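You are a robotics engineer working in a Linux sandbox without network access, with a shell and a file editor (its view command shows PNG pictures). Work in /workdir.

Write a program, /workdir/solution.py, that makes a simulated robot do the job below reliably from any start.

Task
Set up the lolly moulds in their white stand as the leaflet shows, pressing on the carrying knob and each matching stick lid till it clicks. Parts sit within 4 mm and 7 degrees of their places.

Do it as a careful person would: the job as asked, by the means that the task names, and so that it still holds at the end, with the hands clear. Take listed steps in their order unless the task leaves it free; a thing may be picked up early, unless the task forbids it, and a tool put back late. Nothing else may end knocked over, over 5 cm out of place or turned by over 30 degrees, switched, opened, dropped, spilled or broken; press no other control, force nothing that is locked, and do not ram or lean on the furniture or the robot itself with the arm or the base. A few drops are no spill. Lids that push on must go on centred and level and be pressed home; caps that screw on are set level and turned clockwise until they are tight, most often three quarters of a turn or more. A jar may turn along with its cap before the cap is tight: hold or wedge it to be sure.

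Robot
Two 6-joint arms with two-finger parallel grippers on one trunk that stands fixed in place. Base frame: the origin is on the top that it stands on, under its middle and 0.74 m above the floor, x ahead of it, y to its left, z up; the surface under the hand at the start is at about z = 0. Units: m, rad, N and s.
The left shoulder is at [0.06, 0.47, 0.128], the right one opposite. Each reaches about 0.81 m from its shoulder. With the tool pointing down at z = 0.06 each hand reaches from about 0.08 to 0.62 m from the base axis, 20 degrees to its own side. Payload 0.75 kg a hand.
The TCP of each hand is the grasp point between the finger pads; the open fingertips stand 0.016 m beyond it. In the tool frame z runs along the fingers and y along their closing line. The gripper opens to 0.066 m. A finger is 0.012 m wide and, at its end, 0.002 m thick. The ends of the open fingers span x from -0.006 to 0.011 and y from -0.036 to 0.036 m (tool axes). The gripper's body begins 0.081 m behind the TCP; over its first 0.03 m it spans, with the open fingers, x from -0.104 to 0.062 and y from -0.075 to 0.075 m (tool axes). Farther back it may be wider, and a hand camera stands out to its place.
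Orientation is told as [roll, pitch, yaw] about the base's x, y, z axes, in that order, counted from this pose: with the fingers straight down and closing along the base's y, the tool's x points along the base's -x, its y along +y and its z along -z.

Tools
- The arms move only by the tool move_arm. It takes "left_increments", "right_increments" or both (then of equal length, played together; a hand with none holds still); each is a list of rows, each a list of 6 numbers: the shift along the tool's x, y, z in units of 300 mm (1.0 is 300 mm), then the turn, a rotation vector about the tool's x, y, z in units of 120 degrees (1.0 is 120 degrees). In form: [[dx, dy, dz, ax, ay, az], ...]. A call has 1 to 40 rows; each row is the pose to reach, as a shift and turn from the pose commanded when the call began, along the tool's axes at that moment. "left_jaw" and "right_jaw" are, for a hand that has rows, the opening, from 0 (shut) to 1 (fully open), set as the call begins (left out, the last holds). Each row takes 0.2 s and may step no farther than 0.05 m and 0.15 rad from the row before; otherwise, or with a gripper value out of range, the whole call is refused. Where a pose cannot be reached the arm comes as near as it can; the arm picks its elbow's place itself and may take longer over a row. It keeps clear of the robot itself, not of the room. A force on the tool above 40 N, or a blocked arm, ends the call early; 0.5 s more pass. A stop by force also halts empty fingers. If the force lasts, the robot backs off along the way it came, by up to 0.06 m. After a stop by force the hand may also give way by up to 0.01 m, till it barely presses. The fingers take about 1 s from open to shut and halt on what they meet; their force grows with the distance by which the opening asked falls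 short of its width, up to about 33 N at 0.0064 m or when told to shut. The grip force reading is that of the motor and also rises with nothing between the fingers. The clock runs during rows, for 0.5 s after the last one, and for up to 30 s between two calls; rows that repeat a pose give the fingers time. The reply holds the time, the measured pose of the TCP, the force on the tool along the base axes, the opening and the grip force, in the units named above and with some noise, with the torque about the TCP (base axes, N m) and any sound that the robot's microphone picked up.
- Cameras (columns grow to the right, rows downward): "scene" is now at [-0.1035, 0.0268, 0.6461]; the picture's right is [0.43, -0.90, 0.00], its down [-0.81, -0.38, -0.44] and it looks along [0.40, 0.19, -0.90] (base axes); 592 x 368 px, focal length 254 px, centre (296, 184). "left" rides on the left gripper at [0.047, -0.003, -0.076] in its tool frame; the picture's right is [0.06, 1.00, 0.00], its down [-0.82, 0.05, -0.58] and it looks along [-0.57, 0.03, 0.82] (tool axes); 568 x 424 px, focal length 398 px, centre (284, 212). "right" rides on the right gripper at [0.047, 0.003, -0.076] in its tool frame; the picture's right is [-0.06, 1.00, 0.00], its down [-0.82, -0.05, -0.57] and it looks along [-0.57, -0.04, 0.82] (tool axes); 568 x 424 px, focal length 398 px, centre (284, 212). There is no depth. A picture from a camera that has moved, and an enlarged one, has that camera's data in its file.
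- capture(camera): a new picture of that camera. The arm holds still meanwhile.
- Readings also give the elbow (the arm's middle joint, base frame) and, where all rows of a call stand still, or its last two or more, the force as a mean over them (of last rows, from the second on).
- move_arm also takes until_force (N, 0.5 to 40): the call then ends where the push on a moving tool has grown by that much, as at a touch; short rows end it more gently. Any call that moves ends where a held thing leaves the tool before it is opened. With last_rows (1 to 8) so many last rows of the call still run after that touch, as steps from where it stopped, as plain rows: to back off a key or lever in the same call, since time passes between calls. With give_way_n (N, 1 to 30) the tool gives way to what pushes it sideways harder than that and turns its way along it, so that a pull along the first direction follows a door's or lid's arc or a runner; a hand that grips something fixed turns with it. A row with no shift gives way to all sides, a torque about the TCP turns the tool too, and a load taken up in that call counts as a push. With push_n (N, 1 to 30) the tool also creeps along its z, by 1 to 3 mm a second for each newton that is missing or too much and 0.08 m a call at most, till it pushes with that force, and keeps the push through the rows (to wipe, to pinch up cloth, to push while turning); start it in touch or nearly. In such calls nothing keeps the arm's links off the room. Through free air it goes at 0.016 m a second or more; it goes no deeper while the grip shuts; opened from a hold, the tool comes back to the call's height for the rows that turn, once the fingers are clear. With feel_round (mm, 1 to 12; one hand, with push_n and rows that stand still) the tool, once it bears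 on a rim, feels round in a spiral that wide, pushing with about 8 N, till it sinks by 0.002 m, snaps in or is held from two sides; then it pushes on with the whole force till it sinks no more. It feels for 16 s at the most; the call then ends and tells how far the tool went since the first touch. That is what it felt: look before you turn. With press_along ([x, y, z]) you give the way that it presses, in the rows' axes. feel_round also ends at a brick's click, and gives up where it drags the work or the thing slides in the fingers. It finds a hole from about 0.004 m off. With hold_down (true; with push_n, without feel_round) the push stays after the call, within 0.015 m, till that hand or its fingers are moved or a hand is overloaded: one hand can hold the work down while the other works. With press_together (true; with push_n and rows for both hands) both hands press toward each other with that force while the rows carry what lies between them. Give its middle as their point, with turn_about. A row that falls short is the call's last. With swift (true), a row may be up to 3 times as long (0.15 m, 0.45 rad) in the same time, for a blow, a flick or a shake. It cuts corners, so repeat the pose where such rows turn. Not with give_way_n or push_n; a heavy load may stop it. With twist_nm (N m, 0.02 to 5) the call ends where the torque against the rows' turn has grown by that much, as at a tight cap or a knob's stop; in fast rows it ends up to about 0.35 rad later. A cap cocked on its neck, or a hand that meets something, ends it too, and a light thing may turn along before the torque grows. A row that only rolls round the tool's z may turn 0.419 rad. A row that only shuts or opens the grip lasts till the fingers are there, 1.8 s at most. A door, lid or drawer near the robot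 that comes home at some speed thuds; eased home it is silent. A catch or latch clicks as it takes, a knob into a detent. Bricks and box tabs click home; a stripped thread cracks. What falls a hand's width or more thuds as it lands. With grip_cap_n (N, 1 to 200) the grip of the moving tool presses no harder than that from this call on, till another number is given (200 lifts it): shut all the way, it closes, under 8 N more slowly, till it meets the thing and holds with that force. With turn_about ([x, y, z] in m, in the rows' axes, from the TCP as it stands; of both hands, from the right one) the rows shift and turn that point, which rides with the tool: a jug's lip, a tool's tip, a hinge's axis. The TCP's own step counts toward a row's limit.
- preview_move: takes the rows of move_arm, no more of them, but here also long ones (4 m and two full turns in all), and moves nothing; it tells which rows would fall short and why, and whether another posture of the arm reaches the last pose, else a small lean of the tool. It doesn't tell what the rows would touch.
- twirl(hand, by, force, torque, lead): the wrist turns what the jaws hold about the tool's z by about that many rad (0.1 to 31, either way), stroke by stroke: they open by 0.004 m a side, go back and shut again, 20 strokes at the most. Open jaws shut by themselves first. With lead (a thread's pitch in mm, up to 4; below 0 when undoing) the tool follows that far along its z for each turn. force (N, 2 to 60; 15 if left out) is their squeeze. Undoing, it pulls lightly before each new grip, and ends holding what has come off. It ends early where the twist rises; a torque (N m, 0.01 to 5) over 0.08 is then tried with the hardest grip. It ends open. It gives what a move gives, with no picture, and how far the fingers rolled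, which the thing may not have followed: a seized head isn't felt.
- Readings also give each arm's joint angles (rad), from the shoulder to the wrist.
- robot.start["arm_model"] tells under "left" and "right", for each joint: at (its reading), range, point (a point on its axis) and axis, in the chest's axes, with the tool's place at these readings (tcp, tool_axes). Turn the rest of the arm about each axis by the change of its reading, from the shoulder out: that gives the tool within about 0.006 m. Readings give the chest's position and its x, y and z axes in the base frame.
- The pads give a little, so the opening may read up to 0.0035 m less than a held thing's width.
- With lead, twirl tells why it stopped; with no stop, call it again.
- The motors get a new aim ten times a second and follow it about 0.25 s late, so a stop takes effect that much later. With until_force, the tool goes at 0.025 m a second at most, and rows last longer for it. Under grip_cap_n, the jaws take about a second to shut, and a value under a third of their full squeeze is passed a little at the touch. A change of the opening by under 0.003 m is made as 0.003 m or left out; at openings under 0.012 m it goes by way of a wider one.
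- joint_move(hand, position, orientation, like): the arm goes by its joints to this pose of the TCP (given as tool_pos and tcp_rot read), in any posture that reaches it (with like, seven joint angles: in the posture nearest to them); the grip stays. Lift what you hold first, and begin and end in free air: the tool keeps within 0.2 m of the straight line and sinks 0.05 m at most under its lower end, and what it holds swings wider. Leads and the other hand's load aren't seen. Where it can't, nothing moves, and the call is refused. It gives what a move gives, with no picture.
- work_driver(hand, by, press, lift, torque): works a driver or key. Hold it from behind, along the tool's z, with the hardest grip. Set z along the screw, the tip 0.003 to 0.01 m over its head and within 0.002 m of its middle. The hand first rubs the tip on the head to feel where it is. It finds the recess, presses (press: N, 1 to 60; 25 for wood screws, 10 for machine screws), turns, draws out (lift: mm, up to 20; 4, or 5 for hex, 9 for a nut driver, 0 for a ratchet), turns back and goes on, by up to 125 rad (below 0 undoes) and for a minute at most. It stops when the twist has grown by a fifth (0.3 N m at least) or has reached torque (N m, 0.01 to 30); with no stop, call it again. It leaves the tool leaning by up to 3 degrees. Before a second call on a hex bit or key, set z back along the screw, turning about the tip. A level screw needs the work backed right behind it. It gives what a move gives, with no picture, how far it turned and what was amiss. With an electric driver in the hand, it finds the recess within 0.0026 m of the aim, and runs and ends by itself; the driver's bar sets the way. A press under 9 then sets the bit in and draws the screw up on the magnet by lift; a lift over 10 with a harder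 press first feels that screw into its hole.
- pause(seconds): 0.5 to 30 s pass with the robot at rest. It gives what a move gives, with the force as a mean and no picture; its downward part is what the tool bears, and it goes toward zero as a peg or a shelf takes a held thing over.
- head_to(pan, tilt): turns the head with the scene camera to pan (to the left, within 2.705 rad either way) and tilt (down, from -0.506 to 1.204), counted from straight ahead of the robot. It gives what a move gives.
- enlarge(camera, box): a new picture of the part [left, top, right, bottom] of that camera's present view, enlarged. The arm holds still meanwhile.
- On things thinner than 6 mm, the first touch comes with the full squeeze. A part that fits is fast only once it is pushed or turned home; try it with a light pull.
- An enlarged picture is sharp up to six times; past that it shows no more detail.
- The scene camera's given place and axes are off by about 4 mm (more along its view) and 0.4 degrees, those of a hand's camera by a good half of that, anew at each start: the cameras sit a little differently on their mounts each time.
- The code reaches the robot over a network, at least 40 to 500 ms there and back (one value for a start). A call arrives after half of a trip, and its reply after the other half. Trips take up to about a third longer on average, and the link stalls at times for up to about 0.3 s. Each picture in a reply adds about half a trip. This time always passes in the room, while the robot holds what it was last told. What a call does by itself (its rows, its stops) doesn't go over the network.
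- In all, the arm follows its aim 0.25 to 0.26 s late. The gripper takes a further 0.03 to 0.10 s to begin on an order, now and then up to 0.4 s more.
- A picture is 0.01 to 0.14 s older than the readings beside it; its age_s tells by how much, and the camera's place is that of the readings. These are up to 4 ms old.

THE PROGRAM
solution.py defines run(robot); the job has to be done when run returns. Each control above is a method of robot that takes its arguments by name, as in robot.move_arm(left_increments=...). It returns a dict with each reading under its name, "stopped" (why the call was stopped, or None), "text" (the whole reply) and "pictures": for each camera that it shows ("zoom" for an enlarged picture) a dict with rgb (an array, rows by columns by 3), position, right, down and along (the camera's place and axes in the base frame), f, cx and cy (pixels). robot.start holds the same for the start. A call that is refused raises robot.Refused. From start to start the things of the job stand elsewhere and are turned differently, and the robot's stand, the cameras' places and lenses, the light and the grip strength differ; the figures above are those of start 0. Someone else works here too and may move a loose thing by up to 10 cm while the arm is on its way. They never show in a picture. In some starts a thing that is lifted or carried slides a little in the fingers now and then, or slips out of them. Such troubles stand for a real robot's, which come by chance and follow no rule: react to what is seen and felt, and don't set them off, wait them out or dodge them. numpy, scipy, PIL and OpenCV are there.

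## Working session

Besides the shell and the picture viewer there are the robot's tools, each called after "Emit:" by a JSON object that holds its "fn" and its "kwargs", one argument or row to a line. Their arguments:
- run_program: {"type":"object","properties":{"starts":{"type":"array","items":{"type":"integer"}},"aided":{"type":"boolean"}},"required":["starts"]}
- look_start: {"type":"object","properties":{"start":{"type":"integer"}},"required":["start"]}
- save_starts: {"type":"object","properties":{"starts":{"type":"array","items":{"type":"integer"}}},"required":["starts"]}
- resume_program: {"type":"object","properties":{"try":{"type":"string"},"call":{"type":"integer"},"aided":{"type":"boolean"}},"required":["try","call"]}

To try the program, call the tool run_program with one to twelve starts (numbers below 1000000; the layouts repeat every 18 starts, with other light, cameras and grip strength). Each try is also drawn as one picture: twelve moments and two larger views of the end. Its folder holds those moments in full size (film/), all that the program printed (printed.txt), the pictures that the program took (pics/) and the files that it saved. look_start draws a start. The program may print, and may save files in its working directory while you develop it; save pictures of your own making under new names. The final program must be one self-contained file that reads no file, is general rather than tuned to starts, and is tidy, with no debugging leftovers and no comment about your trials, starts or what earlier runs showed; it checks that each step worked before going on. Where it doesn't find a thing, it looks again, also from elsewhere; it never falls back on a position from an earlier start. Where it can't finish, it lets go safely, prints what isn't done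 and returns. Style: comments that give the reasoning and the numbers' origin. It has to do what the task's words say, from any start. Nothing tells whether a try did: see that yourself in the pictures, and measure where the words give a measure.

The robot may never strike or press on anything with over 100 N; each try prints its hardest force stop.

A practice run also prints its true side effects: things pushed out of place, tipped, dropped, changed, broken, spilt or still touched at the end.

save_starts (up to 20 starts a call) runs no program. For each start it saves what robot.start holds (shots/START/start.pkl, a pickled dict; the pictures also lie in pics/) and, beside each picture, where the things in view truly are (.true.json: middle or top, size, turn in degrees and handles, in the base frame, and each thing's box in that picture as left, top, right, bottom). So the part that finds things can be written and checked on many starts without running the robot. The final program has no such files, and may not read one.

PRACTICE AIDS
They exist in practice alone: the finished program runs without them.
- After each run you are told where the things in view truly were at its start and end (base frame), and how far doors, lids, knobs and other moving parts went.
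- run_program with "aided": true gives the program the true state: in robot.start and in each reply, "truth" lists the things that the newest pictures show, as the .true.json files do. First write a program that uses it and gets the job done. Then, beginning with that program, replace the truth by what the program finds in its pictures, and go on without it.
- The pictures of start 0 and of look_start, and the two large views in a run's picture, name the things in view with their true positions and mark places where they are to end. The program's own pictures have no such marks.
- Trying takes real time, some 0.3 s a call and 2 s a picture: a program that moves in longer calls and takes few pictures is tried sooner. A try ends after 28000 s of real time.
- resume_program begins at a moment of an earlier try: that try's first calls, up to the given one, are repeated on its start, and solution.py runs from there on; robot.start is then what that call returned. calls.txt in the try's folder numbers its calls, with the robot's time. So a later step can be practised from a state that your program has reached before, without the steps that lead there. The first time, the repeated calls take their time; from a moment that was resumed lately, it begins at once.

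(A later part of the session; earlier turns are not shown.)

```bash
cd /workdir; cat src/p5_world.py
```

```text
# --------------------------------------------------------------------------------------
# Searching a picture for a part by its silhouette
# --------------------------------------------------------------------------------------

PITCH = 2 * MM  # the size of a pixel, at the part, in which silhouettes are compared


def covered(view, things, corner=(0, 0), size=None, scale=1.0):
    size = view.size if size is None else size
    mask = np.zeros((int(size[1]), int(size[0])), np.uint8)
    for thing in things:
        mask |= view.silhouette(thing.shape, thing.pose(), corner, size, scale)
    return mask


def grown(mask, pixels):
    return cv2.dilate(mask, np.ones((2 * pixels + 1,) * 2, np.uint8))


def surroundings(mask):
    """The band from 2 to 12 mm outside a silhouette."""
    return grown(mask, 6) - grown(mask, 1)


Support = collections.namedtuple("Support", "shown own mat around")


class Patch:
    """The picture round a point, at PITCH, as a map of where a colour speaks for a part (+1)
    and where the bare mat speaks against it (-1). What is covered or unseen says nothing."""

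    def __init__(self, view, colour, point, radius, covers):
        self.view, self.point = view, point
        self.scale = view.depth(point) / view.f / PITCH
        self.half = int(radius / PITCH)
        self.uv = view.project(point)
        self.corner = self.uv - self.half / self.scale
        self.size = (2 * self.half, 2 * self.half)
        grid = self.corner + (np.dstack(np.meshgrid(*[np.arange(2 * self.half)] * 2)) + 0.5) / self.scale
        own, mat = (sample(view.colour(name), grid) for name in (colour, "mat"))
        alike, unlike = (covered(view, [thing for thing in covers if (thing.colour == colour) == same],
                                 self.corner, self.size, self.scale) > 0 for same in (True, False))
        self.open = ((grid > 0) & (grid < view.size)).all(2) & ~alike & ~(unlike & (own < 0.5))
        self.own, self.mat = own * self.open, mat * self.open
        self.vote = 1.3 * self.own - 0.7 * self.mat - 0.3 * self.open.astype(np.float32)

    def support(self, shape, T):
        """The parts of the silhouette that show at all, that have the colour, and that are mat,
        and the part of its surroundings that has the colour too."""
        mask = self.view.silhouette(shape, T, self.corner, self.size, self.scale)
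        return Support(*(layer[where].sum() / max(where.sum(), 1) for layer, where in (
            (self.open, mask > 0), (self.own, mask > 0), (self.mat, mask > 0), (self.own, surroundings(mask) > 0))))

    def slide(self, shape, T):
        """The best place, on its level, for the shape turned as in T: score and pose."""
        mask = self.view.silhouette(shape, T, self.corner, self.size, self.scale)
        if not mask.any():
            return 0.0, T
        rim = surroundings(mask)
        x, y, w, h = cv2.boundingRect(rim | mask)
        inner, rim = (layer[y:y + h, x:x + w] / np.float32(max(layer.sum(), 1)) for layer in (mask, rim))
        # Where the colour runs on past the outline, the silhouette is only part of something.
        score = cv2.matchTemplate(self.vote, inner, cv2.TM_CCORR) - cv2.matchTemplate(self.own, rim, cv2.TM_CCORR)
        _, best, _, at = cv2.minMaxLoc(score)
        moved = self.view.on_level(self.uv + (np.array(at) - (x, y)) / self.scale, self.point[2])
        return best, shift(*(moved - self.point)) @ T


def candidates(view, shape, rests, colour, covers):
    """Rest poses whose silhouettes suit the picture, as (score, pose), best first. Silhouettes
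    change with the line of sight, so they are drawn anew for each cell that shows the colour."""
    cell = 0.06
    free = view.colour(colour) * (1 - grown(covered(view, [t for t in covers if t.colour == colour]), 2))
    rows, columns = np.nonzero(cv2.erode(free, np.ones((2, 2), np.uint8)) > 0.5)
    points = view.on_level(np.c_[columns, rows] + 0.5, 0.03)
    points = points[on_table(points)]
    cells, which = np.unique(np.round(points[:, :2] / cell), axis=0, return_inverse=True)
    found = []
    for k in range(len(cells)):
        inside = points[which.ravel() == k]
        if len(inside) * (view.depth(inside[0]) / view.f) ** 2 < (14 * MM) ** 2:
            continue
        patch = Patch(view, colour, inside.mean(0), shape.radius + 0.045, covers)
        if patch.mat.mean() < 0.1 or patch.own.sum() < 0.2 * (shape.radius / PITCH) ** 2:
            continue  # a wall or a leaflet, or too little of the colour
        trials = []
        for rest in rests:
            patch.point = view.on_level(patch.uv, carry(rest, shape.middle)[2])
            trials.append(patch.slide(shape, shift(*patch.point[:2], 0) @ rest))
        trials.sort(key=lambda trial: -trial[0])
        found += [(score, T) for score, T in trials[:8] if score > 0.25]
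    distinct = []
    for score, T in sorted(found, key=lambda trial: -trial[0]):
        if all(d > 0.012 or a > 25 * DEG for d, a in (apart(T, other) for _, other in distinct)):
            distinct.append((score, T))
    return distinct


# --------------------------------------------------------------------------------------
# The world: one Kalman filter over the joints' offsets, the cameras' mounts and the parts
# --------------------------------------------------------------------------------------

UNKNOWNS = 6 * 24  # two arms, three cameras, four fingers, the holder and fourteen parts


def lever(arm):
    """Takes a shift and turn at one point to those at a point that lies 'arm' from it."""
    return np.block([[np.eye(3), np.cross(arm, np.eye(3))], [np.zeros((3, 3)), np.eye(3)]])


def variance(place, angle, axes=np.eye(3)):
    """The covariance for these standard deviations (m, rad) along the given axes."""
    both = np.kron(np.eye(2), axes)
    return both @ np.diag(np.r_[np.broadcast_to(place, 3), np.broadcast_to(angle, 3)] ** 2) @ both.T


class Body:
    """Anything whose pose T, in the axes of its carrier, the filter estimates."""

    def __init__(self, world, T=LEVEL, carrier=None):
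        self.rows = slice(6 * len(world.bodies), 6 * len(world.bodies) + 6)
        self.T, self.carrier = T, carrier
        world.bodies.append(self)

    def pose(self):
        return self.T if self.carrier is None else self.carrier.pose() @ self.T

    def slope(self, point):
        """How each unknown shifts and turns the body, taken at a point that rides on it."""
        J, axes = np.zeros((6, UNKNOWNS)), np.eye(3)
        if self.carrier is not None:
            J, axes = self.carrier.slope(point), self.carrier.pose()[:3, :3]
        J[:, self.rows] = lever(point - self.pose()[:3, 3]) @ np.kron(np.eye(2), axes)
        return J

    def correct(self, step):
        self.T = nudged(self.T, step)


class Tool(Body):
    """The true tool: the joints stand where they read, plus offsets that stay all but constant."""

    def __init__(self, world, side):
        super().__init__(world)
        self.side, self.read, self.offset = side, np.zeros(6), np.zeros(6)

    def pose(self):
        return chain(self.side, self.read + self.offset)[0]

    def slope(self, point):
        J = np.zeros((6, UNKNOWNS))
        J[:, self.rows] = lever(point - self.pose()[:3, 3]) @ jacobian(self.side, self.read + self.offset)
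        return J

    def correct(self, step):
        self.offset = self.offset + step


class Thing(Body):
    """A part of the set, or a finger. T is None while its place isn't known."""

    def __init__(self, world, kind, colour, T=None, carrier=None):
        super().__init__(world, T, carrier)
        self.kind, self.shape, self.colour = kind, kind.shape, colour
        self.former = None  # its last known pose
        self.failed = []    # the (side, grip) of picks that went wrong

    def __str__(self):
        return f"{self.colour} {self.kind.name}"

    def middle(self):
        return carry(self.pose(), self.shape.middle)

    def placed(self):
        return self.T is not None and (not self.seated() or self.carrier.placed())

    def seated(self):
        return isinstance(self.carrier, Thing)

    def loose(self):
        return self.carrier is None and self.kind not in (stand_kind, holder_kind)

    def correct(self, step):
        if self.T is not None:
            super().correct(step)

    def play(self):
        """How far it may have been shifted unnoticed, in its carrier's axes."""
        if self.kind.name == "finger":
            return np.zeros((6, 6))
        if self.seated():
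            return variance(1.5 * MM, 2.5 * DEG)
        if self.carrier is not None:  # it can slide between the pads and swing about them
            L = lever(self.T[:3, 3])
            return L @ variance((4 * MM, 1 * MM, 4 * MM), (3 * DEG, 7 * DEG, 5 * DEG)) @ L.T
        rise, tilt = self.kind.slack
        return variance((5 * MM, 5 * MM, rise), (tilt, tilt, 6 * DEG))


class Limb:
    """A hand or forearm, as something that hides things from the other cameras."""

    colour = "black"

    def __init__(self, shape, T):
        self.shape, self.T = shape, T

    def pose(self):
        return self.T

    def middle(self):
        return carry(self.T, self.shape.middle)


def on_table(points):
    """The part of the top that the arms reach."""
    return (points[..., 0] > -0.06) & (points[..., 0] < 0.72) & (np.abs(points[..., 1]) < 0.68)


class World:
    def __init__(self, start):
        self.bodies, self.P = [], np.zeros((UNKNOWNS, UNKNOWNS))
        self.relief = Relief()
        self.tools, self.cameras, self.fingers, self.mounts = {}, {"scene": Body(self)}, {}, {}
        for side in SHOULDER:
            tool = self.tools[side] = Tool(self, side)
            self.mounts[side] = inv(read_pose(start, side)) @ camera_pose(start["pictures"][side])
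            self.cameras[side] = Body(self, self.mounts[side], tool)
            self.fingers[side] = {s: Thing(self, Kind("finger", FINGERS[s]), "black", LEVEL, tool)
                                  for s in (1, -1)}
        self.stand, self.knob = Thing(self, stand_kind, "white"), Thing(self, knob_kind, "white")
        self.holder = Thing(self, holder_kind, "wood")
        self.things = [self.stand, self.holder, self.knob] + [
            Thing(self, kind, colour) for kind in (mould_kind, lid_kind)
            for colour in ("teal", "yellow", "pink") for _ in range(2)]

    def doubt_all(self):
        """The errors that the robot's data give for its joints and cameras."""
        self.P[:] = 0
        for name, camera in self.cameras.items():
            size = 1.0 if name == "scene" else 0.6
            self.loosen(camera, size ** 2 * variance((4 * MM, 4 * MM, 6 * MM), 0.4 * DEG, camera.T[:3, :3]))
        for tool in self.tools.values():
            self.loosen(tool, np.diag(np.array([1, 1.5, 1.5, 2.5, 2.5, 3]) * DEG) ** 2)
        for thing in self.known():
            self.loosen(thing, thing.play() + variance((0.05, 0.05, 0), 0))

    def loosen(self, body, covariance):
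        self.P[body.rows, body.rows] += covariance

    def drift(self, side):
        """The offsets differ by about 0.05 degrees from posture to posture."""
        self.loosen(self.tools[side], np.eye(6) * (0.05 * DEG) ** 2)

    def put(self, thing, T, carrier=None, covariance=None):
        """Starts a thing's estimate afresh at T (base frame; None if it is lost)."""
        thing.former = thing.pose() if thing.placed() else thing.former
        thing.T, thing.carrier = T if carrier is None else inv(carrier.pose()) @ T, carrier
        self.P[thing.rows] = self.P[:, thing.rows] = 0
        self.loosen(thing, thing.play() if covariance is None else covariance)

    def known(self):
        return [thing for thing in self.things if thing.placed()]

    def enter(self, view):
        """Puts the arm of a hand's camera where it stood for this view, and the view where it truly was."""
        if view.name in self.tools:
            self.tools[view.name].read = view.read
            self.set_gap(view.name, view.gap)
        view.T = self.cameras[view.name].pose()

    def set_gap(self, side, gap):
        for s, finger in self.fingers[side].items():
            finger.T = shift(0, s * gap / 2, 0)

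    def covers(self, view, thing=None, point=None):
        """What may hide the thing at the point (or anything) in this view."""
        others = self.known()
        for side, tool in self.tools.items():
            if side == view.name:
                others += self.fingers[side].values()
            elif view.live:
                q = tool.read + tool.offset
                T, points, _ = chain(side, q)
                others += [Limb(hand_shape(round(2 * self.fingers[side][1].T[1, 3], 3)), T),
                           Limb(FOREARM_SHAPE, pose(about_z(q[0]) @ about_y(q[1] + q[2]), points[2]))]
        if thing is None:
            return others
        way, reach = unit(point - view.eye), thing.shape.radius + 0.01
        return [other for other in others if other is not thing
                and np.linalg.norm(np.cross(other.middle() - view.eye, way)) < other.shape.radius + reach]

    def support(self, view, thing, T):
        """As Patch.support, for the thing at T."""
        middle = carry(T, thing.shape.middle)
        if view.depth(middle) < 0.03:
            return Support(0, 0, 0, 0)
        covers = [other for other in self.covers(view, thing, middle)
                  if other.colour != thing.colour or view.depth(other.middle()) < view.depth(middle) + 0.02]
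        return Patch(view, thing.colour, middle, 1.4 * thing.shape.radius, covers).support(thing.shape, T)

    def sight(self, view, thing):
        """Measures a known thing in a view and corrects everything by it. Gives the fit, or
        None if too little of the thing was found there."""
        T, middle = thing.pose(), thing.middle()
        if not view.shows(middle, -60):
            return None
        H = thing.slope(T[:3, 3]) - self.cameras[view.name].slope(T[:3, 3])
        # Even a perfect fit errs by a third of a pixel, and by what the shape leaves out. In
        # the thing's apparent size, that is an error of depth.
        sideways, ray = 0.15 * MM + 0.3 * view.depth(middle) / view.f, middle - view.eye
        floor = variance(sideways, sideways / thing.shape.radius)
        floor[:3, :3] += np.outer(ray, ray) * (2 * sideways / thing.shape.radius) ** 2
        tight = H @ self.P @ H.T + floor
        loose = tight + H[:, thing.rows] @ thing.play() @ H[:, thing.rows].T
        covers = self.covers(view, thing, middle)
        start, across = T, view.T[:3, :2]
        doubt = np.sqrt(np.trace(across.T @ tight[:3, :3] @ across))
        if doubt > 5 * MM and thing.carrier is None and (view.live or view.name in self.tools):
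            patch = Patch(view, thing.colour, middle, thing.shape.radius + 0.015 + 2.5 * doubt, covers)
            start = patch.slide(thing.shape, T)[1]
        found = fit(view, thing.shape, start, thing.colour, np.linalg.inv(loose), covers, about=T)
        shown, own, mat, _ = self.support(view, thing, found.T)
        if found.seen < 0.04 or found.share < 0.45 or mat > 0.2 * shown or own < 0.4 * shown:
            return None

        # The fit was free to follow a thing that had shifted. If it agrees with the filter
        # (chi-square with six degrees of freedom), the thing is taken to have stayed.
        evidence = (np.linalg.inv(loose) + found.info) @ between(T, found.T)
        after = {stayed: np.linalg.inv(np.linalg.inv(S) + found.info)
                 for stayed, S in ((True, tight), (False, loose))}
        stayed = bool(evidence @ (after[False] - after[True]) @ evidence < 30)
        if not stayed:
            # It may also have strayed to a neighbour's edges, so a shift has to explain clearly more.
            held = fit(view, thing.shape, T, thing.colour, np.linalg.inv(tight), covers)
            if held.share > found.share - 0.12:
                found, stayed = held, True
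                evidence = (np.linalg.inv(tight) + found.info) @ between(T, found.T)
                after[True] = np.linalg.inv(np.linalg.inv(tight) + found.info)
            else:
                self.loosen(thing, thing.play())
        before = tight if stayed else loose
        gain = self.P @ H.T @ np.linalg.inv(before)
        step = gain @ after[stayed] @ evidence
        self.P -= gain @ (before - after[stayed]) @ gain.T
        for body in self.bodies:
            body.correct(step[body.rows])
        view.T = self.cameras[view.name].pose()
        found.stayed = stayed
        return found

    def observe(self, view, things):
        """Sights the things, those first that show best, and gives the fits by thing."""
        self.enter(view)
        order = sorted(things, key=lambda thing: (thing.seated(), np.linalg.norm(
            view.project(thing.middle()) - view.size * (0.5, 0.3)) / thing.shape.radius))
        fits = {thing: self.sight(view, thing) for thing in order}
        return {thing: found for thing, found in fits.items() if found}

    def refutes(self, view, thing):
        """Does the view show the bare mat where the thing should be?"""
        shown, own, mat, _ = self.support(view, thing, thing.pose())
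        return mat > 0.12 and mat > 0.35 * shown and mat > own

    def regain(self, view, thing):
        """Seeks a held part that has slid or swung between the pads, in its own hand's view."""
        scale, tool = 0.25, thing.carrier.pose()
        size = (view.size * scale).astype(int)
        covers = self.covers(view, thing, thing.middle())
        own = cv2.resize(view.colour(thing.colour), size, interpolation=cv2.INTER_AREA)
        hiding = [other for other in covers if other.colour in (thing.colour, "black")]
        vote = (2 * own - 1) * (1 - covered(view, hiding, size=size, scale=scale))
        trials = [tool @ shift(x, 0, z) @ turn(Y, swing * DEG) @ thing.T @ turn(Z, roll * DEG)
                  for x, z in box((-8, 0, 8), (-14, -7, 0, 7, 14), [0])[:, :2] * MM for swing in range(-48, 49, 8)
                  for roll in ((0, -24, 24) if thing.kind is lid_kind else (0,))]
        trials.sort(key=lambda T: -(vote * view.silhouette(thing.shape, T, size=size, scale=scale)).sum())
        axes = np.kron(np.eye(2), tool[:3, :3])
        prior = np.linalg.inv(axes @ thing.play() @ axes.T + variance(1 * MM, 1 * DEG))
        fits = [fit(view, thing.shape, T, thing.colour, prior, covers) for T in [thing.pose()] + trials[:6]]
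        best = max(fits, key=lambda found: found.share)
        if best.share > max(0.6, fits[0].share + 0.12) and best.seen > 0.04:
            self.put(thing, best.T, thing.carrier)
            return self.sight(view, thing)
        return None

    def search(self, view, others=(), rare=False):
        """Looks in a view for the things whose places aren't known. The other views must
        not refute a find; that rules out the pictures of parts on the leaflet."""
        self.enter(view)
        for (kind, colour), alike in itertools.groupby(self.things, lambda t: (t.kind, t.colour)):
            lost = [thing for thing in alike if thing.T is None]
            if not lost:
                continue
            finds, thing, prior = [], lost[0], np.linalg.inv(lost[0].play())
            rests = kind.rests + (kind.rare_rests if rare else [])
            for _, T in candidates(view, kind.shape, rests, colour, self.covers(view))[:10]:
                if thing is self.stand and thing.former is not None and T[:3, 0] @ thing.former[:3, 0] < 0:
                    T = T @ turn(Z, np.pi)
                thing.T = T  # for the moment, so that what it carries counts as cover
                found = fit(view, kind.shape, T, colour, prior, self.covers(view, thing, thing.middle()))
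                shown, own, mat, around = self.support(view, thing, found.T)
                thing.T = None
                if (found.share > 0.55 and shown > 0.4 and own > 0.6 * shown and mat < 0.12 * shown
                        and around < (0.18 if kind is knob_kind else 0.4)):
                    finds.append(found)
            for found in sorted(finds, key=lambda f: -f.share * f.seen):
                if lost and self.plausible(lost[0], found.T, view, others):
                    self.put(lost.pop(0), found.T)

    def plausible(self, thing, T, view, others):
        inner = carry(T, np.array([corners.mean(0) for corners in thing.shape.corners]))
        if any(other.shape.distance(carry(inv(other.pose()), inner)).min() < 1 * MM
               for other in self.known() if other is not self.holder):
            return False
        if any(LEAFLET.blocks(carry(inv(L), view.eye), carry(inv(L), inner)).all() for L in self.relief.leaflets):
            return False
        against = False
        for other in others:
            self.enter(other)
            shown, own, mat, _ = self.support(other, thing, T)
            against |= mat > 0.15 and mat > 0.4 * shown
        self.enter(view)
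        return not against

    def calibrate(self, views):
        """The filter is linearised where it stands, at first some degrees off, so the survey
        is gone through twice."""
        for _ in range(2):
            self.doubt_all()
            for view in views:
                if view.name in self.tools:
                    self.drift(view.name)
                    self.observe(view, self.fingers[view.name].values())
                self.observe(view, self.known())
```

```bash
cd /workdir; grep -vE "  mv |jaws" runs/015_start5/log.txt | sed -n 1,60p | cut -c1-200; grep -E "^\[[0-9]+ [0-9]+s\] (teal|pink|yellow|white)" runs/015_start5/log.txt runs/015_start16/log.txt | cut -c1-140
```

```text
[21 35s] survey: missing [] [-0.3  0.9 -1.2  0.9  0.7  2.8] [ 0.4  0.8 -1.8 -0.2  1.5 -3.4] walls [np.float64(0.7300000000000003), np.float64(0.7300000000000003)]
[25 42s]    look scene 15 S 
[25 45s] white knob piR(z38 w18 a90 c2.6) [ 261. -115.   13.]
[27 49s]    look right 5  white knob: 1.00  [-0.3  1.2 -0.3][-0.1  0.   0. ]
[29 50s]    look right 6  white knob: 0.94  [ 0.8  0.7 -0.2][ 0.1 -0.1  0. ]
[35 54s]    look right 4  white knob: 0.98  [ 1.1 -0.5 -0.8][ 0.1 -0.4  0.7]
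[35 55s] white knob taL(z92 w28 a0 c3.4) [ 250. -129.  100.]
[37 57s]    look right 4  white knob: 0.97  [ 0.3  0.  -0.1][-0.  0. -0.]
[39 61s]    look left 3  white knob: 0.93  [-0.   0.1  0.2][-0.2  1.6  0.1]
[41 62s]    look left 3  white knob: 0.95  [ 0.1  0.  -0.1][-0.  0.  0.]
[49 68s]    look left 3  white knob: 0.90  [-1.   0.6 -0.7][-0.4 -0.1 -0.1]
[50 69s]    look right 4  white knob: 0.98  [-0.2  0.1  0.4][-0.1 -0.  -0.1]
[50 69s] white knob puL(z91 w28 a1 c0.0) [202.  -9. 177.]
[53 76s]    look left 6 S white knob: 0.82  [-0.   0.1 -0. ][-0.  -0.   0.1]
[55 78s]    look left 6 S white knob: 0.74  [ 0.1 -0.1 -0. ][ 0.   0.  -0.1]
[56 79s]    look scene 7 S white knob: 0.96  [-0.1 -0.   0. ][ 0.   0.  -0.1]
[58 80s]    look left 6 S white knob: 0.73  [ 0.1 -0.   0. ][ 0.   0.  -0.1]
[59 81s]    look scene 7 S white knob: 0.96  [-0.1 -0.   0. ][ 0.  -0.   0.1]
[63 84s]    SINK True at [-0.2 -0.3 18. ] tilt [0.1 0.1] yaw -60.2 -> at [ 0.8 -1.   8.5] tilt [-0.2 -0.9] yaw -60.2 F [-2.1  2.6  1.1]
[64 85s]      before press [ 6.2 -6.6  2.4] at [ 0.5 -1.6  1.3] tilt [0.  0.3] yaw -60.1 False
[65 86s]      press F [ 1.2 -0.1 10. ] at [ 0.8 -1.5  1.1] tilt [0.2 0.2] yaw -60.1 
[66 87s]      press F [-2.6  1.7 13.6] at [ 1.2 -1.7  0.9] tilt [0.  0.1] yaw -60.1 
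[67 88s]    reply None F [ 3.8 -3.5 21.9] {'heard': 'snap'}
[67 88s]      press F [ 3.8 -3.5 21.9] at [ 1.2 -0.9 -0.1] tilt [ 0.1 -0. ] yaw -60.1 CLICK
[71 91s]    look left 7 S white knob: 0.84  [0.  0.2 0. ][-0.1  0.2 -0. ]
[75 93s]    look scene 15 S white knob: 0.77  [ 0.  -0.2  0.2][-0.1 -0.1 -0. ]
[75 95s] teal mould piL(z75 w24 a0 c1.3 out2) [402. 336.  43.]
[77 99s]    look left 3 S teal mould: 0.99  [-0.7  0.2 -0. ][-0.   0.  -0.3]
[79 100s]    look left 2 S teal mould: 0.88  [ 0.1  0.1 -0.1][ 0.   0.  -0.4]
[84 104s]    look left 2 S teal mould: 0.85  [-0.3 -0.5  1. ][ 0.5 -0.   0.9]
[84 104s] teal mould puL(z75 w24 a0 c0.6) [400. 335. 111.]
[86 106s]    look left 6  teal mould: 0.77  [-0.6  0.7  0.3][-0.5 -0.2  0.2]
[87 107s]    look scene 6 S teal mould: 0.95  [ 0.9 -0.3 -1.1][0.1 0.3 0.2]
[89 109s]    look left 3  teal mould: 0.80 MOVED [-2.8  2.   1.7][-1.3 -1.5 -0.2]
[90 109s]    look scene 4 S teal mould: 0.81  [ 1.8 -1.  -1.3][0.5 1.  0.5]
[94 112s]    look left 3  teal mould: 0.83  [-0.5  0.2  0.2][-0.1 -0.3 -0.2]
[95 113s]    look scene 5 S teal mould: 0.74  [ 0.1 -0.1  0.1][ 0.   0.1 -0. ]
[100 116s]    SINK True at [-0.3 -0.4 48. ] tilt [-0.2 -0. ] yaw -0.0 -> at [ 0.9  0.  40.4] tilt [-0.4 -1. ] yaw -0.0 F [-6.9  7.8 -2.3]
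[102 117s]    look left 2  teal mould: 0.79  [-1.3  0.7  0.5][-0.4 -0.8 -0.4]
[103 118s]    look scene 6 S teal mould: 0.79  [ 1.3 -0.5 -0.9][0.4 0.6 0.3]
[106 120s]    look left 3  teal mould: 1.00  [ 0.  -0.1 -0. ][0.4 0.2 0.8]
[110 122s]    look scene 14 S teal mould: 0.99  [ 0.2  0.4 -0. ][ 0.4 -0.5  0.2]
[110 125s] yellow mould piL(z75 w24 a0 c1.0 out2) [399. 429.  42.]
[112 128s]    look left 2  yellow mould: 0.98  [-0.3  0.1 -0.1][-0.1 -0.1  0. ]
[114 130s]    look left 2  yellow mould: 0.99  [-0.6 -0.1 -0.1][-0.1  0.1  0. ]
[118 133s]    look left 3  yellow mould: 0.93  [0.5 0.5 0.6][-0.4  0.3  0. ]
[118 133s] yellow mould puL(z75 w24 a0 c1.3) [397. 429. 110.]
[120 136s]    look left 4 S yellow mould: 0.77  [-0.6  0.4  0.4][-0.3 -0.2  0.3]
[122 137s]    look left 6 S yellow mould: 0.79  [-0.7  0.3  0.3][-0.2 -0.3  0.2]
[123 138s]    look scene 7 S yellow mould: 0.86  [ 0.9 -0.3 -1.4][ 0.2  0.1 -0.1]
[125 140s]    look left 4 S yellow mould: 0.80  [-0.5  0.1  0.4][-0.  -0.2  0.2]
[126 140s]    look scene 7 S yellow mould: 0.86  [ 0.3 -0.1 -0.5][ 0.1  0.  -0.1]
[131 143s]    SINK False at [-0.2  0.8 47.7] tilt [ 0.2 -0.1] yaw 0.2 -> at [ 1.   0.8 44.7] tilt [ 0.1 -0.6] yaw 0.3 F [-2.8  3.1  5. ]
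[132 144s]    look left 4 S yellow mould: 0.90  [-2.7  0.8  1. ][-0.5 -1.5  0.4]
[133 144s]    look scene 7 S yellow mould: 0.85  [ 1.6 -0.7 -1.5][0.5 0.7 0.1]
[136 147s]    look left 5 S yellow mould: 0.92  [-0.5  0.2  0.4][-0.2 -0.2  0. ]
[137 148s]    look scene 7 S yellow mould: 0.84  [ 0.5 -0.2 -0.5][0.2 0.2 0. ]
[144 152s]    SINK False at [-1.1  0.2 50.3] tilt [-0.1  0.2] yaw 0.4 -> at [-1.4  0.9 44.7] tilt [-0.2 -0.2] yaw 0.3 F [-2.6  4.   9.1]
[145 152s]    look left 4 S yellow mould: 0.90  [-1.5  0.6  1.2][-0.4 -0.7 -0. ]
[146 153s]    look scene 7 S yellow mould: 0.81  [ 1.6 -0.6 -1.4][0.4 0.7 0. ]
runs/015_start5/log.txt:[25 45s] white knob piR(z38 w18 a90 c2.6) [ 261. -115.   13.]
runs/015_start5/log.txt:[35 55s] white knob taL(z92 w28 a0 c3.4) [ 250. -129.  100.]
runs/015_start5/log.txt:[50 69s] white knob puL(z91 w28 a1 c0.0) [202.  -9. 177.]
runs/015_start5/log.txt:[75 95s] teal mould piL(z75 w24 a0 c1.3 out2) [402. 336.  43.]
runs/015_start5/log.txt:[84 104s] teal mould puL(z75 w24 a0 c0.6) [400. 335. 111.]
runs/015_start5/log.txt:[110 125s] yellow mould piL(z75 w24 a0 c1.0 out2) [399. 429.  42.]
runs/015_start5/log.txt:[118 133s] yellow mould puL(z75 w24 a0 c1.3) [397. 429. 110.]
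runs/015_start5/log.txt:[202 199s] pink mould piL(z75 w48 a0 c1.4 out2) [327. 345.  43.]
runs/015_start5/log.txt:[211 209s] pink mould puL(z75 w48 a0 c1.3) [328. 345. 111.]
runs/015_start5/log.txt:[241 237s] pink mould piL(z75 w24 a15 c1.6 out2) [579. 427.  43.]
runs/015_start5/log.txt:[250 247s] pink mould puL(z74 w24 a15 c0.4) [576. 439. 107.]
runs/015_start5/log.txt:[274 269s] yellow mould piL(z75 w24 a0 c1.0 out2) [225. 258.  44.]
runs/015_start5/log.txt:[282 278s] yellow mould puL(z75 w24 a0 c1.4) [225. 259. 112.]
runs/015_start5/log.txt:[335 332s] teal mould piL(z75 w24 a0 c1.3 out2) [237. 414.  43.]
runs/015_start5/log.txt:[343 342s] teal mould puL(z74 w24 a1 c1.2) [237. 413. 111.]
runs/015_start5/log.txt:[373 368s] teal mould puL(z66 w24 a48 c3.9 s24) [345. 216. 129.]
runs/015_start5/log.txt:[439 423s] teal lid piR(z-27 w11 a90 c0.8) [ 429. -180.   18.]
runs/015_start5/log.txt:[449 434s] teal lid taL(z17 w11 a0 c3.4) [ 416. -165.  104.]
runs/015_start5/log.txt:[464 452s] teal lid puL(z16 w11 a1 c1.2) [199.  -5. 187.]
runs/015_start5/log.txt:[509 508s] yellow lid piR(z-27 w11 a90 c0.8) [147.  36.  16.]
runs/015_start5/log.txt:[519 518s] yellow lid taL(z17 w11 a0 c3.4) [130.  46. 104.]
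runs/015_start5/log.txt:[536 536s] yellow lid puL(z16 w11 a0 c1.2) [202.  -8. 187.]
runs/015_start5/log.txt:[562 566s] pink lid piR(z-27 w11 a90 c0.9) [ 313. -207.   19.]
runs/015_start5/log.txt:[571 577s] pink lid taL(z17 w11 a0 c3.4) [ 314. -184.  106.]
runs/015_start5/log.txt:[586 592s] pink lid puL(z17 w11 a1 c1.0) [201.  -4. 189.]
runs/015_start5/log.txt:[636 644s] pink lid piR(z2 w54 a90 c2.8 out2) [ 332. -108.   17.]
runs/015_start5/log.txt:[645 656s] pink lid taL(z17 w11 a0 c3.4) [ 314. -144.  115.]
runs/015_start5/log.txt:[657 673s] pink lid puL(z17 w11 a0 c0.8) [199. -14. 175.]
runs/015_start5/log.txt:[682 701s] yellow lid piR(z-27 w11 a105 c0.9) [175. -85.  16.]
runs/015_start5/log.txt:[692 712s] yellow lid taL(z17 w11 a0 c3.5) [173. -87. 106.]
runs/015_start5/log.txt:[704 725s] yellow lid puL(z16 w11 a1 c1.4) [201.  -3. 185.]
runs/015_start5/log.txt:[863 867s] yellow lid puL(z16 w11 a1 c1.4) [398. 201. 159.]
runs/015_start5/log.txt:[902 901s] teal lid piR(z-42 w11 a120 c2.0) [ 482. -114.   18.]
runs/015_start5/log.txt:[912 911s] teal lid taL(z17 w11 a0 c3.7) [ 462. -132.  104.]
runs/015_start5/log.txt:[925 925s] teal lid puL(z16 w11 a1 c1.5) [266.   3. 250.]
runs/015_start16/log.txt:[25 40s] white knob piR(z38 w18 a90 c0.5) [ 92. -83.  14.]
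runs/015_start16/log.txt:[33 48s] white knob taL(z92 w28 a15 c3.7) [ 91. -84. 104.]
runs/015_start16/log.txt:[45 61s] white knob puL(z92 w28 a14 c0.3) [200. -13. 176.]
runs/015_start16/log.txt:[116 115s] teal mould piL(z75 w24 a0 c1.3 out2) [441. 283.  43.]
runs/015_start16/log.txt:[126 122s] teal mould puL(z74 w24 a0 c0.9) [438. 281. 111.]
runs/015_start16/log.txt:[150 143s] yellow mould piL(z75 w24 a0 c1.0 out2) [113. 131.  43.]
runs/015_start16/log.txt:[160 151s] yellow mould puL(z76 w24 a0 c1.0) [113. 130. 111.]
runs/015_start16/log.txt:[302 268s] yellow mould puL(z75 w24 a2 c1.2) [366.  98. 111.]
runs/015_start16/log.txt:[333 302s] pink mould piL(z75 w24 a0 c1.3 out2) [285. 325.  43.]
runs/015_start16/log.txt:[342 312s] pink mould puL(z75 w24 a2 c0.8) [284. 323. 111.]
runs/015_start16/log.txt:[364 336s] pink mould piL(z75 w24 a0 c1.3 out2) [188.  51.  43.]
runs/015_start16/log.txt:[372 344s] pink mould puL(z76 w24 a1 c1.0) [188.  52. 110.]
runs/015_start16/log.txt:[415 382s] yellow mould piL(z75 w24 a0 c1.0 out2) [493. 214.  43.]
runs/015_start16/log.txt:[424 390s] yellow mould puL(z73 w24 a2 c1.6) [492. 218. 111.]
runs/015_start16/log.txt:[447 412s] teal mould piL(z75 w24 a15 c1.9 out2) [611. 318.  42.]
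runs/015_start16/log.txt:[455 421s] teal mould puL(z72 w24 a15 c1.9 s12) [600. 322. 111.]
runs/015_start16/log.txt:[510 464s] teal lid piR(z-27 w11 a90 c0.8) [240. -24.  17.]
runs/015_start16/log.txt:[520 477s] teal lid taL(z17 w11 a0 c3.4) [260. -23. 104.]
runs/015_start16/log.txt:[536 501s] teal lid puL(z18 w11 a1 c1.0) [199.  -6. 189.]
runs/015_start16/log.txt:[559 528s] yellow lid piR(z-27 w11 a90 c0.8) [ 404. -242.   18.]
runs/015_start16/log.txt:[568 539s] yellow lid taL(z17 w11 a0 c3.4) [ 393. -257.  107.]
runs/015_start16/log.txt:[582 557s] yellow lid puL(z17 w11 a1 c1.0) [199.  -6. 185.]
runs/015_start16/log.txt:[637 607s] pink lid piR(z-27 w11 a90 c0.8) [ 262. -240.   18.]
runs/015_start16/log.txt:[648 616s] pink lid taL(z17 w11 a0 c3.4) [ 248. -254.  105.]
runs/015_start16/log.txt:[665 634s] pink lid puL(z18 w11 a1 c0.6) [201.  -1. 188.]
runs/015_start16/log.txt:[691 663s] pink lid piR(z-27 w11 a75 c3.1) [227. 161.  17.]
runs/015_start16/log.txt:[706 678s] pink lid taL(z17 w11 a0 c3.3) [192. 136.  94.]
runs/015_start16/log.txt:[720 695s] pink lid puL(z18 w11 a1 c0.8) [201.  -1. 188.]
runs/015_start16/log.txt:[764 739s] yellow lid piR(z-27 w11 a105 c1.0) [407. -34.  17.]
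runs/015_start16/log.txt:[777 751s] yellow lid taL(z17 w11 a0 c3.6) [402. -37. 106.]
runs/015_start16/log.txt:[790 765s] yellow lid puL(z16 w11 a1 c1.2) [199.  -5. 186.]
runs/015_start16/log.txt:[858 830s] teal lid piL(z-2 w10 a90 c3.6 out2) [482. -69.  17.]
runs/015_start16/log.txt:[868 842s] teal lid taR(z-2 w10 a90 c4.4) [457. -16. 107.]
runs/015_start16/log.txt:[882 861s] teal lid taL(z17 w11 a0 c3.4) [266.  -0. 246.]
runs/015_start16/log.txt:[896 878s] teal lid puL(z17 w11 a1 c1.1) [200.  -3. 162.]
```

```bash
cd /workdir; cp solution.py tmp/solution_015.py; cat > dev/exp_feel.py <<'EOF'
import numpy as np
from scipy.spatial.transform import Rotation as R
def run(robot):
    s = robot.start
    side = 'left'
    Rm = R.from_euler('xyz', s[side + '_tcp_rot']).as_matrix() @ np.diag([-1, 1, -1.])
    down = Rm.T @ [0, 0, -1]
    print('start', s[side + '_tool_pos'], s[side + '_tcp_rot'], s[side + '_force'])
    r = robot.move_arm(left_increments=[[0.0] * 6] * 3, push_n=6, feel_round=3, press_along=[float(v) for v in down])
    print(r['time'] - s['time'], r['stopped'], r[side + '_tool_pos'], r[side + '_tcp_rot'], r[side + '_force'])
    print([l for l in r['text'].split('\n') if l.split(':')[0] not in s][:6], {k: r[k] for k in r if k not in s and 'mean' not in k})
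    robot.capture(camera='left')
EOF
cp dev/exp_feel.py solution.py
```

```text
(no output)
```

Emit:
{"fn": "resume_program", "kwargs": {
  "try": "015_start5",
  "call": 131
}}

```text
start 5: the program ran to its end; ended at 198 s after 2 calls; force stops 0; side effects: lolly mould1 is still touched; picture: runs/016_start5/film.png
truly, at the start (base frame, m): lolly stand middle [0.375, 0.169, 0.032], turned 152.0 degrees; pink lolly mould middle [0.574, 0.428, 0.043], turned -10.0 degrees; yellow lolly mould middle [0.395, 0.43, 0.043], turned 71.0 degrees; teal lolly mould middle [0.398, 0.336, 0.043], turned 28.0 degrees; teal lolly mould middle [0.236, 0.414, 0.043], turned -58.0 degrees; yellow lolly mould middle [0.224, 0.259, 0.043], turned 86.0 degrees; pink lolly mould middle [0.324, 0.346, 0.043], turned 105.0 degrees; pink stick lid middle [0.33, -0.105, 0.017], turned -89.0 degrees; yellow stick lid middle [0.146, 0.038, 0.017], turned 148.0 degrees; teal stick lid middle [0.428, -0.177, 0.017], turned 122.0 degrees; teal stick lid middle [0.48, -0.112, 0.017], turned 39.0 degrees; yellow stick lid middle [0.174, -0.083, 0.017], turned 65.0 degrees; pink stick lid middle [0.312, -0.205, 0.017], turned 83.0 degrees; carrying knob middle [0.259, -0.112, 0.014], turned -28.0 degrees; drying holder middle [0.35, -0.038, 0.035], turned -91.0 degrees; guide post middle [0.413, -0.288, 0.099], turned -90.0 degrees
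truly, at the end (base frame, m): lolly stand middle [0.375, 0.169, 0.032], turned 152.0 degrees; pink lolly mould middle [0.574, 0.428, 0.043], turned -10.0 degrees; yellow lolly mould middle [0.353, 0.125, 0.09], turned 153.0 degrees; teal lolly mould middle [0.398, 0.108, 0.049], turned -27.0 degrees; teal lolly mould middle [0.236, 0.414, 0.043], turned -58.0 degrees; yellow lolly mould middle [0.224, 0.259, 0.043], turned 86.0 degrees; pink lolly mould middle [0.324, 0.346, 0.043], turned 105.0 degrees; pink stick lid middle [0.33, -0.105, 0.017], turned -89.0 degrees; yellow stick lid middle [0.146, 0.038, 0.017], turned 148.0 degrees; teal stick lid middle [0.428, -0.177, 0.017], turned 122.0 degrees; teal stick lid middle [0.48, -0.112, 0.017], turned 39.0 degrees; yellow stick lid middle [0.174, -0.083, 0.017], turned 65.0 degrees; pink stick lid middle [0.312, -0.205, 0.017], turned 83.0 degrees; carrying knob middle [0.375, 0.169, 0.102], turned 105.0 degrees; drying holder middle [0.35, -0.038, 0.035], turned -91.0 degrees; lolly set leaflet middle [0.623, 0.146, 0.133], turned -91.0 degrees
start [0.3549, 0.1317, 0.13] [0.006, 0.019, 1.155] [-3.2, 3.2, 4.9]
17.099999999999994 None [0.3562, 0.1321, 0.1263] [0.0, 0.021, 1.166] [4.3, -4.1, 8.1]
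['left_mean force: [0.68, 0.89, 8.29]', 'right_mean force: [0.21, 0.1, 0.1]', 'the left tool went since the first touch: [0.0011, 0.0006, -0.0039]'] {'the left tool went since the first touch': [0.0011, 0.0006, -0.0039]}
```

```bash
cd /workdir; ls runs/016_start5 runs/016_start5/pics runs/016_start5/film | tail -30; cat runs/016_start5/calls.txt | tail -3
```

```text
runs/016_start5:
calls.txt
film
film.png
pics
printed.txt
solution.py

runs/016_start5/film:
00_0s.png
01_13s.png
02_32s.png
03_53s.png
04_67s.png
05_79s.png
06_98s.png
07_111s.png
08_125s.png
09_139s.png
10_173s.png
11_198s.png

runs/016_start5/pics:
158_left.json
158_left.png
131 181.1 s move_arm
132 198.2 s move_arm
133 198.3 s capture
```

View /workdir/runs/016_start5/pics/158_left.png

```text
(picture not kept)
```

```bash
cd /workdir; python3 dev/sheet.py 2 1 runs/015_start5/o125_left.jpg runs/015_start5/o132_left.jpg runs/015_start5/o126_scene.jpg runs/015_start5/o133_scene.jpg; cat dev/sheet.py; cat dev/rep.py
```

```text
import sys
from PIL import Image, ImageDraw
def sheet(files,cols,out='tmp/a.png',scale=1.0,crop=None):
    ims=[Image.open(f).convert('RGB') for f in files]
    if crop: ims=[i.crop(crop) for i in ims]
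    ims=[i.resize((int(i.width*scale),int(i.height*scale)),Image.LANCZOS) for i in ims]
    w=max(i.width for i in ims);h=max(i.height for i in ims)
    W=Image.new('RGB',(w*cols,h*((len(ims)+cols-1)//cols)))
    for k,(i,f) in enumerate(zip(ims,files)):
        ImageDraw.Draw(i).text((3,3),f.split('/')[-1][:-4],fill='yellow')
        W.paste(i,((k%cols)*w,(k//cols)*h))
    W.save(out)
if __name__=='__main__':
    sheet(sys.argv[3:],int(sys.argv[1]),scale=float(sys.argv[2]))
import sys; sys.path[:0]=['dev']
from lib import *
_start=pickle.load(open('/workdir/shots/0/start.pkl','rb'))
def state(f):
    D=pickle.load(open(f,'rb')); W=World(_start); S=D['world']; W.P=S['P'].astype(float); W.mounts=S['mounts']
    for b,(T,c) in zip(W.bodies,S['bodies']): b.T=T; b.carrier=None if c is None else W.bodies[c]
    for s,(r,o) in S['tools'].items(): W.tools[s].read=r; W.tools[s].offset=o
    pic=dict(D['pic']); pic['rgb']=cv2.imdecode(pic['rgb'],1); v=View(pic,D['name'],D['tone']); v.live=True; v.read=D['read']; v.gap=D['gap']
    W.enter(v)
    return W,v,(W.things[D['part']] if D['part'] is not None else None)
def crop(W,v,part,things,k=3,r=70,at=None):
    im=canvas(v,k)
    for t in things:
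        if t.T is not None: draw(v,t.shape,t.pose(),im,(0,255,0) if t is part else (255,0,0))
    u=(v.project(part.pose()[:3,3] if at is None else at)*k).astype(int); r*=k
    im=cv2.copyMakeBorder(im,r,r,r,r,0); u=np.clip(u,0,v.size*k)
    return im[u[1]:u[1]+2*r,u[0]:u[0]+2*r]
if __name__=='__main__':
    ims=[]
    for f in sys.argv[2:]:
        W,v,part=state(f'runs/{sys.argv[1]}/s{int(f):03d}.pkl'); W.observe(v,W.known()); ims.append(crop(W,v,part,[part,W.stand],r=55))
    save(ims,4)
```

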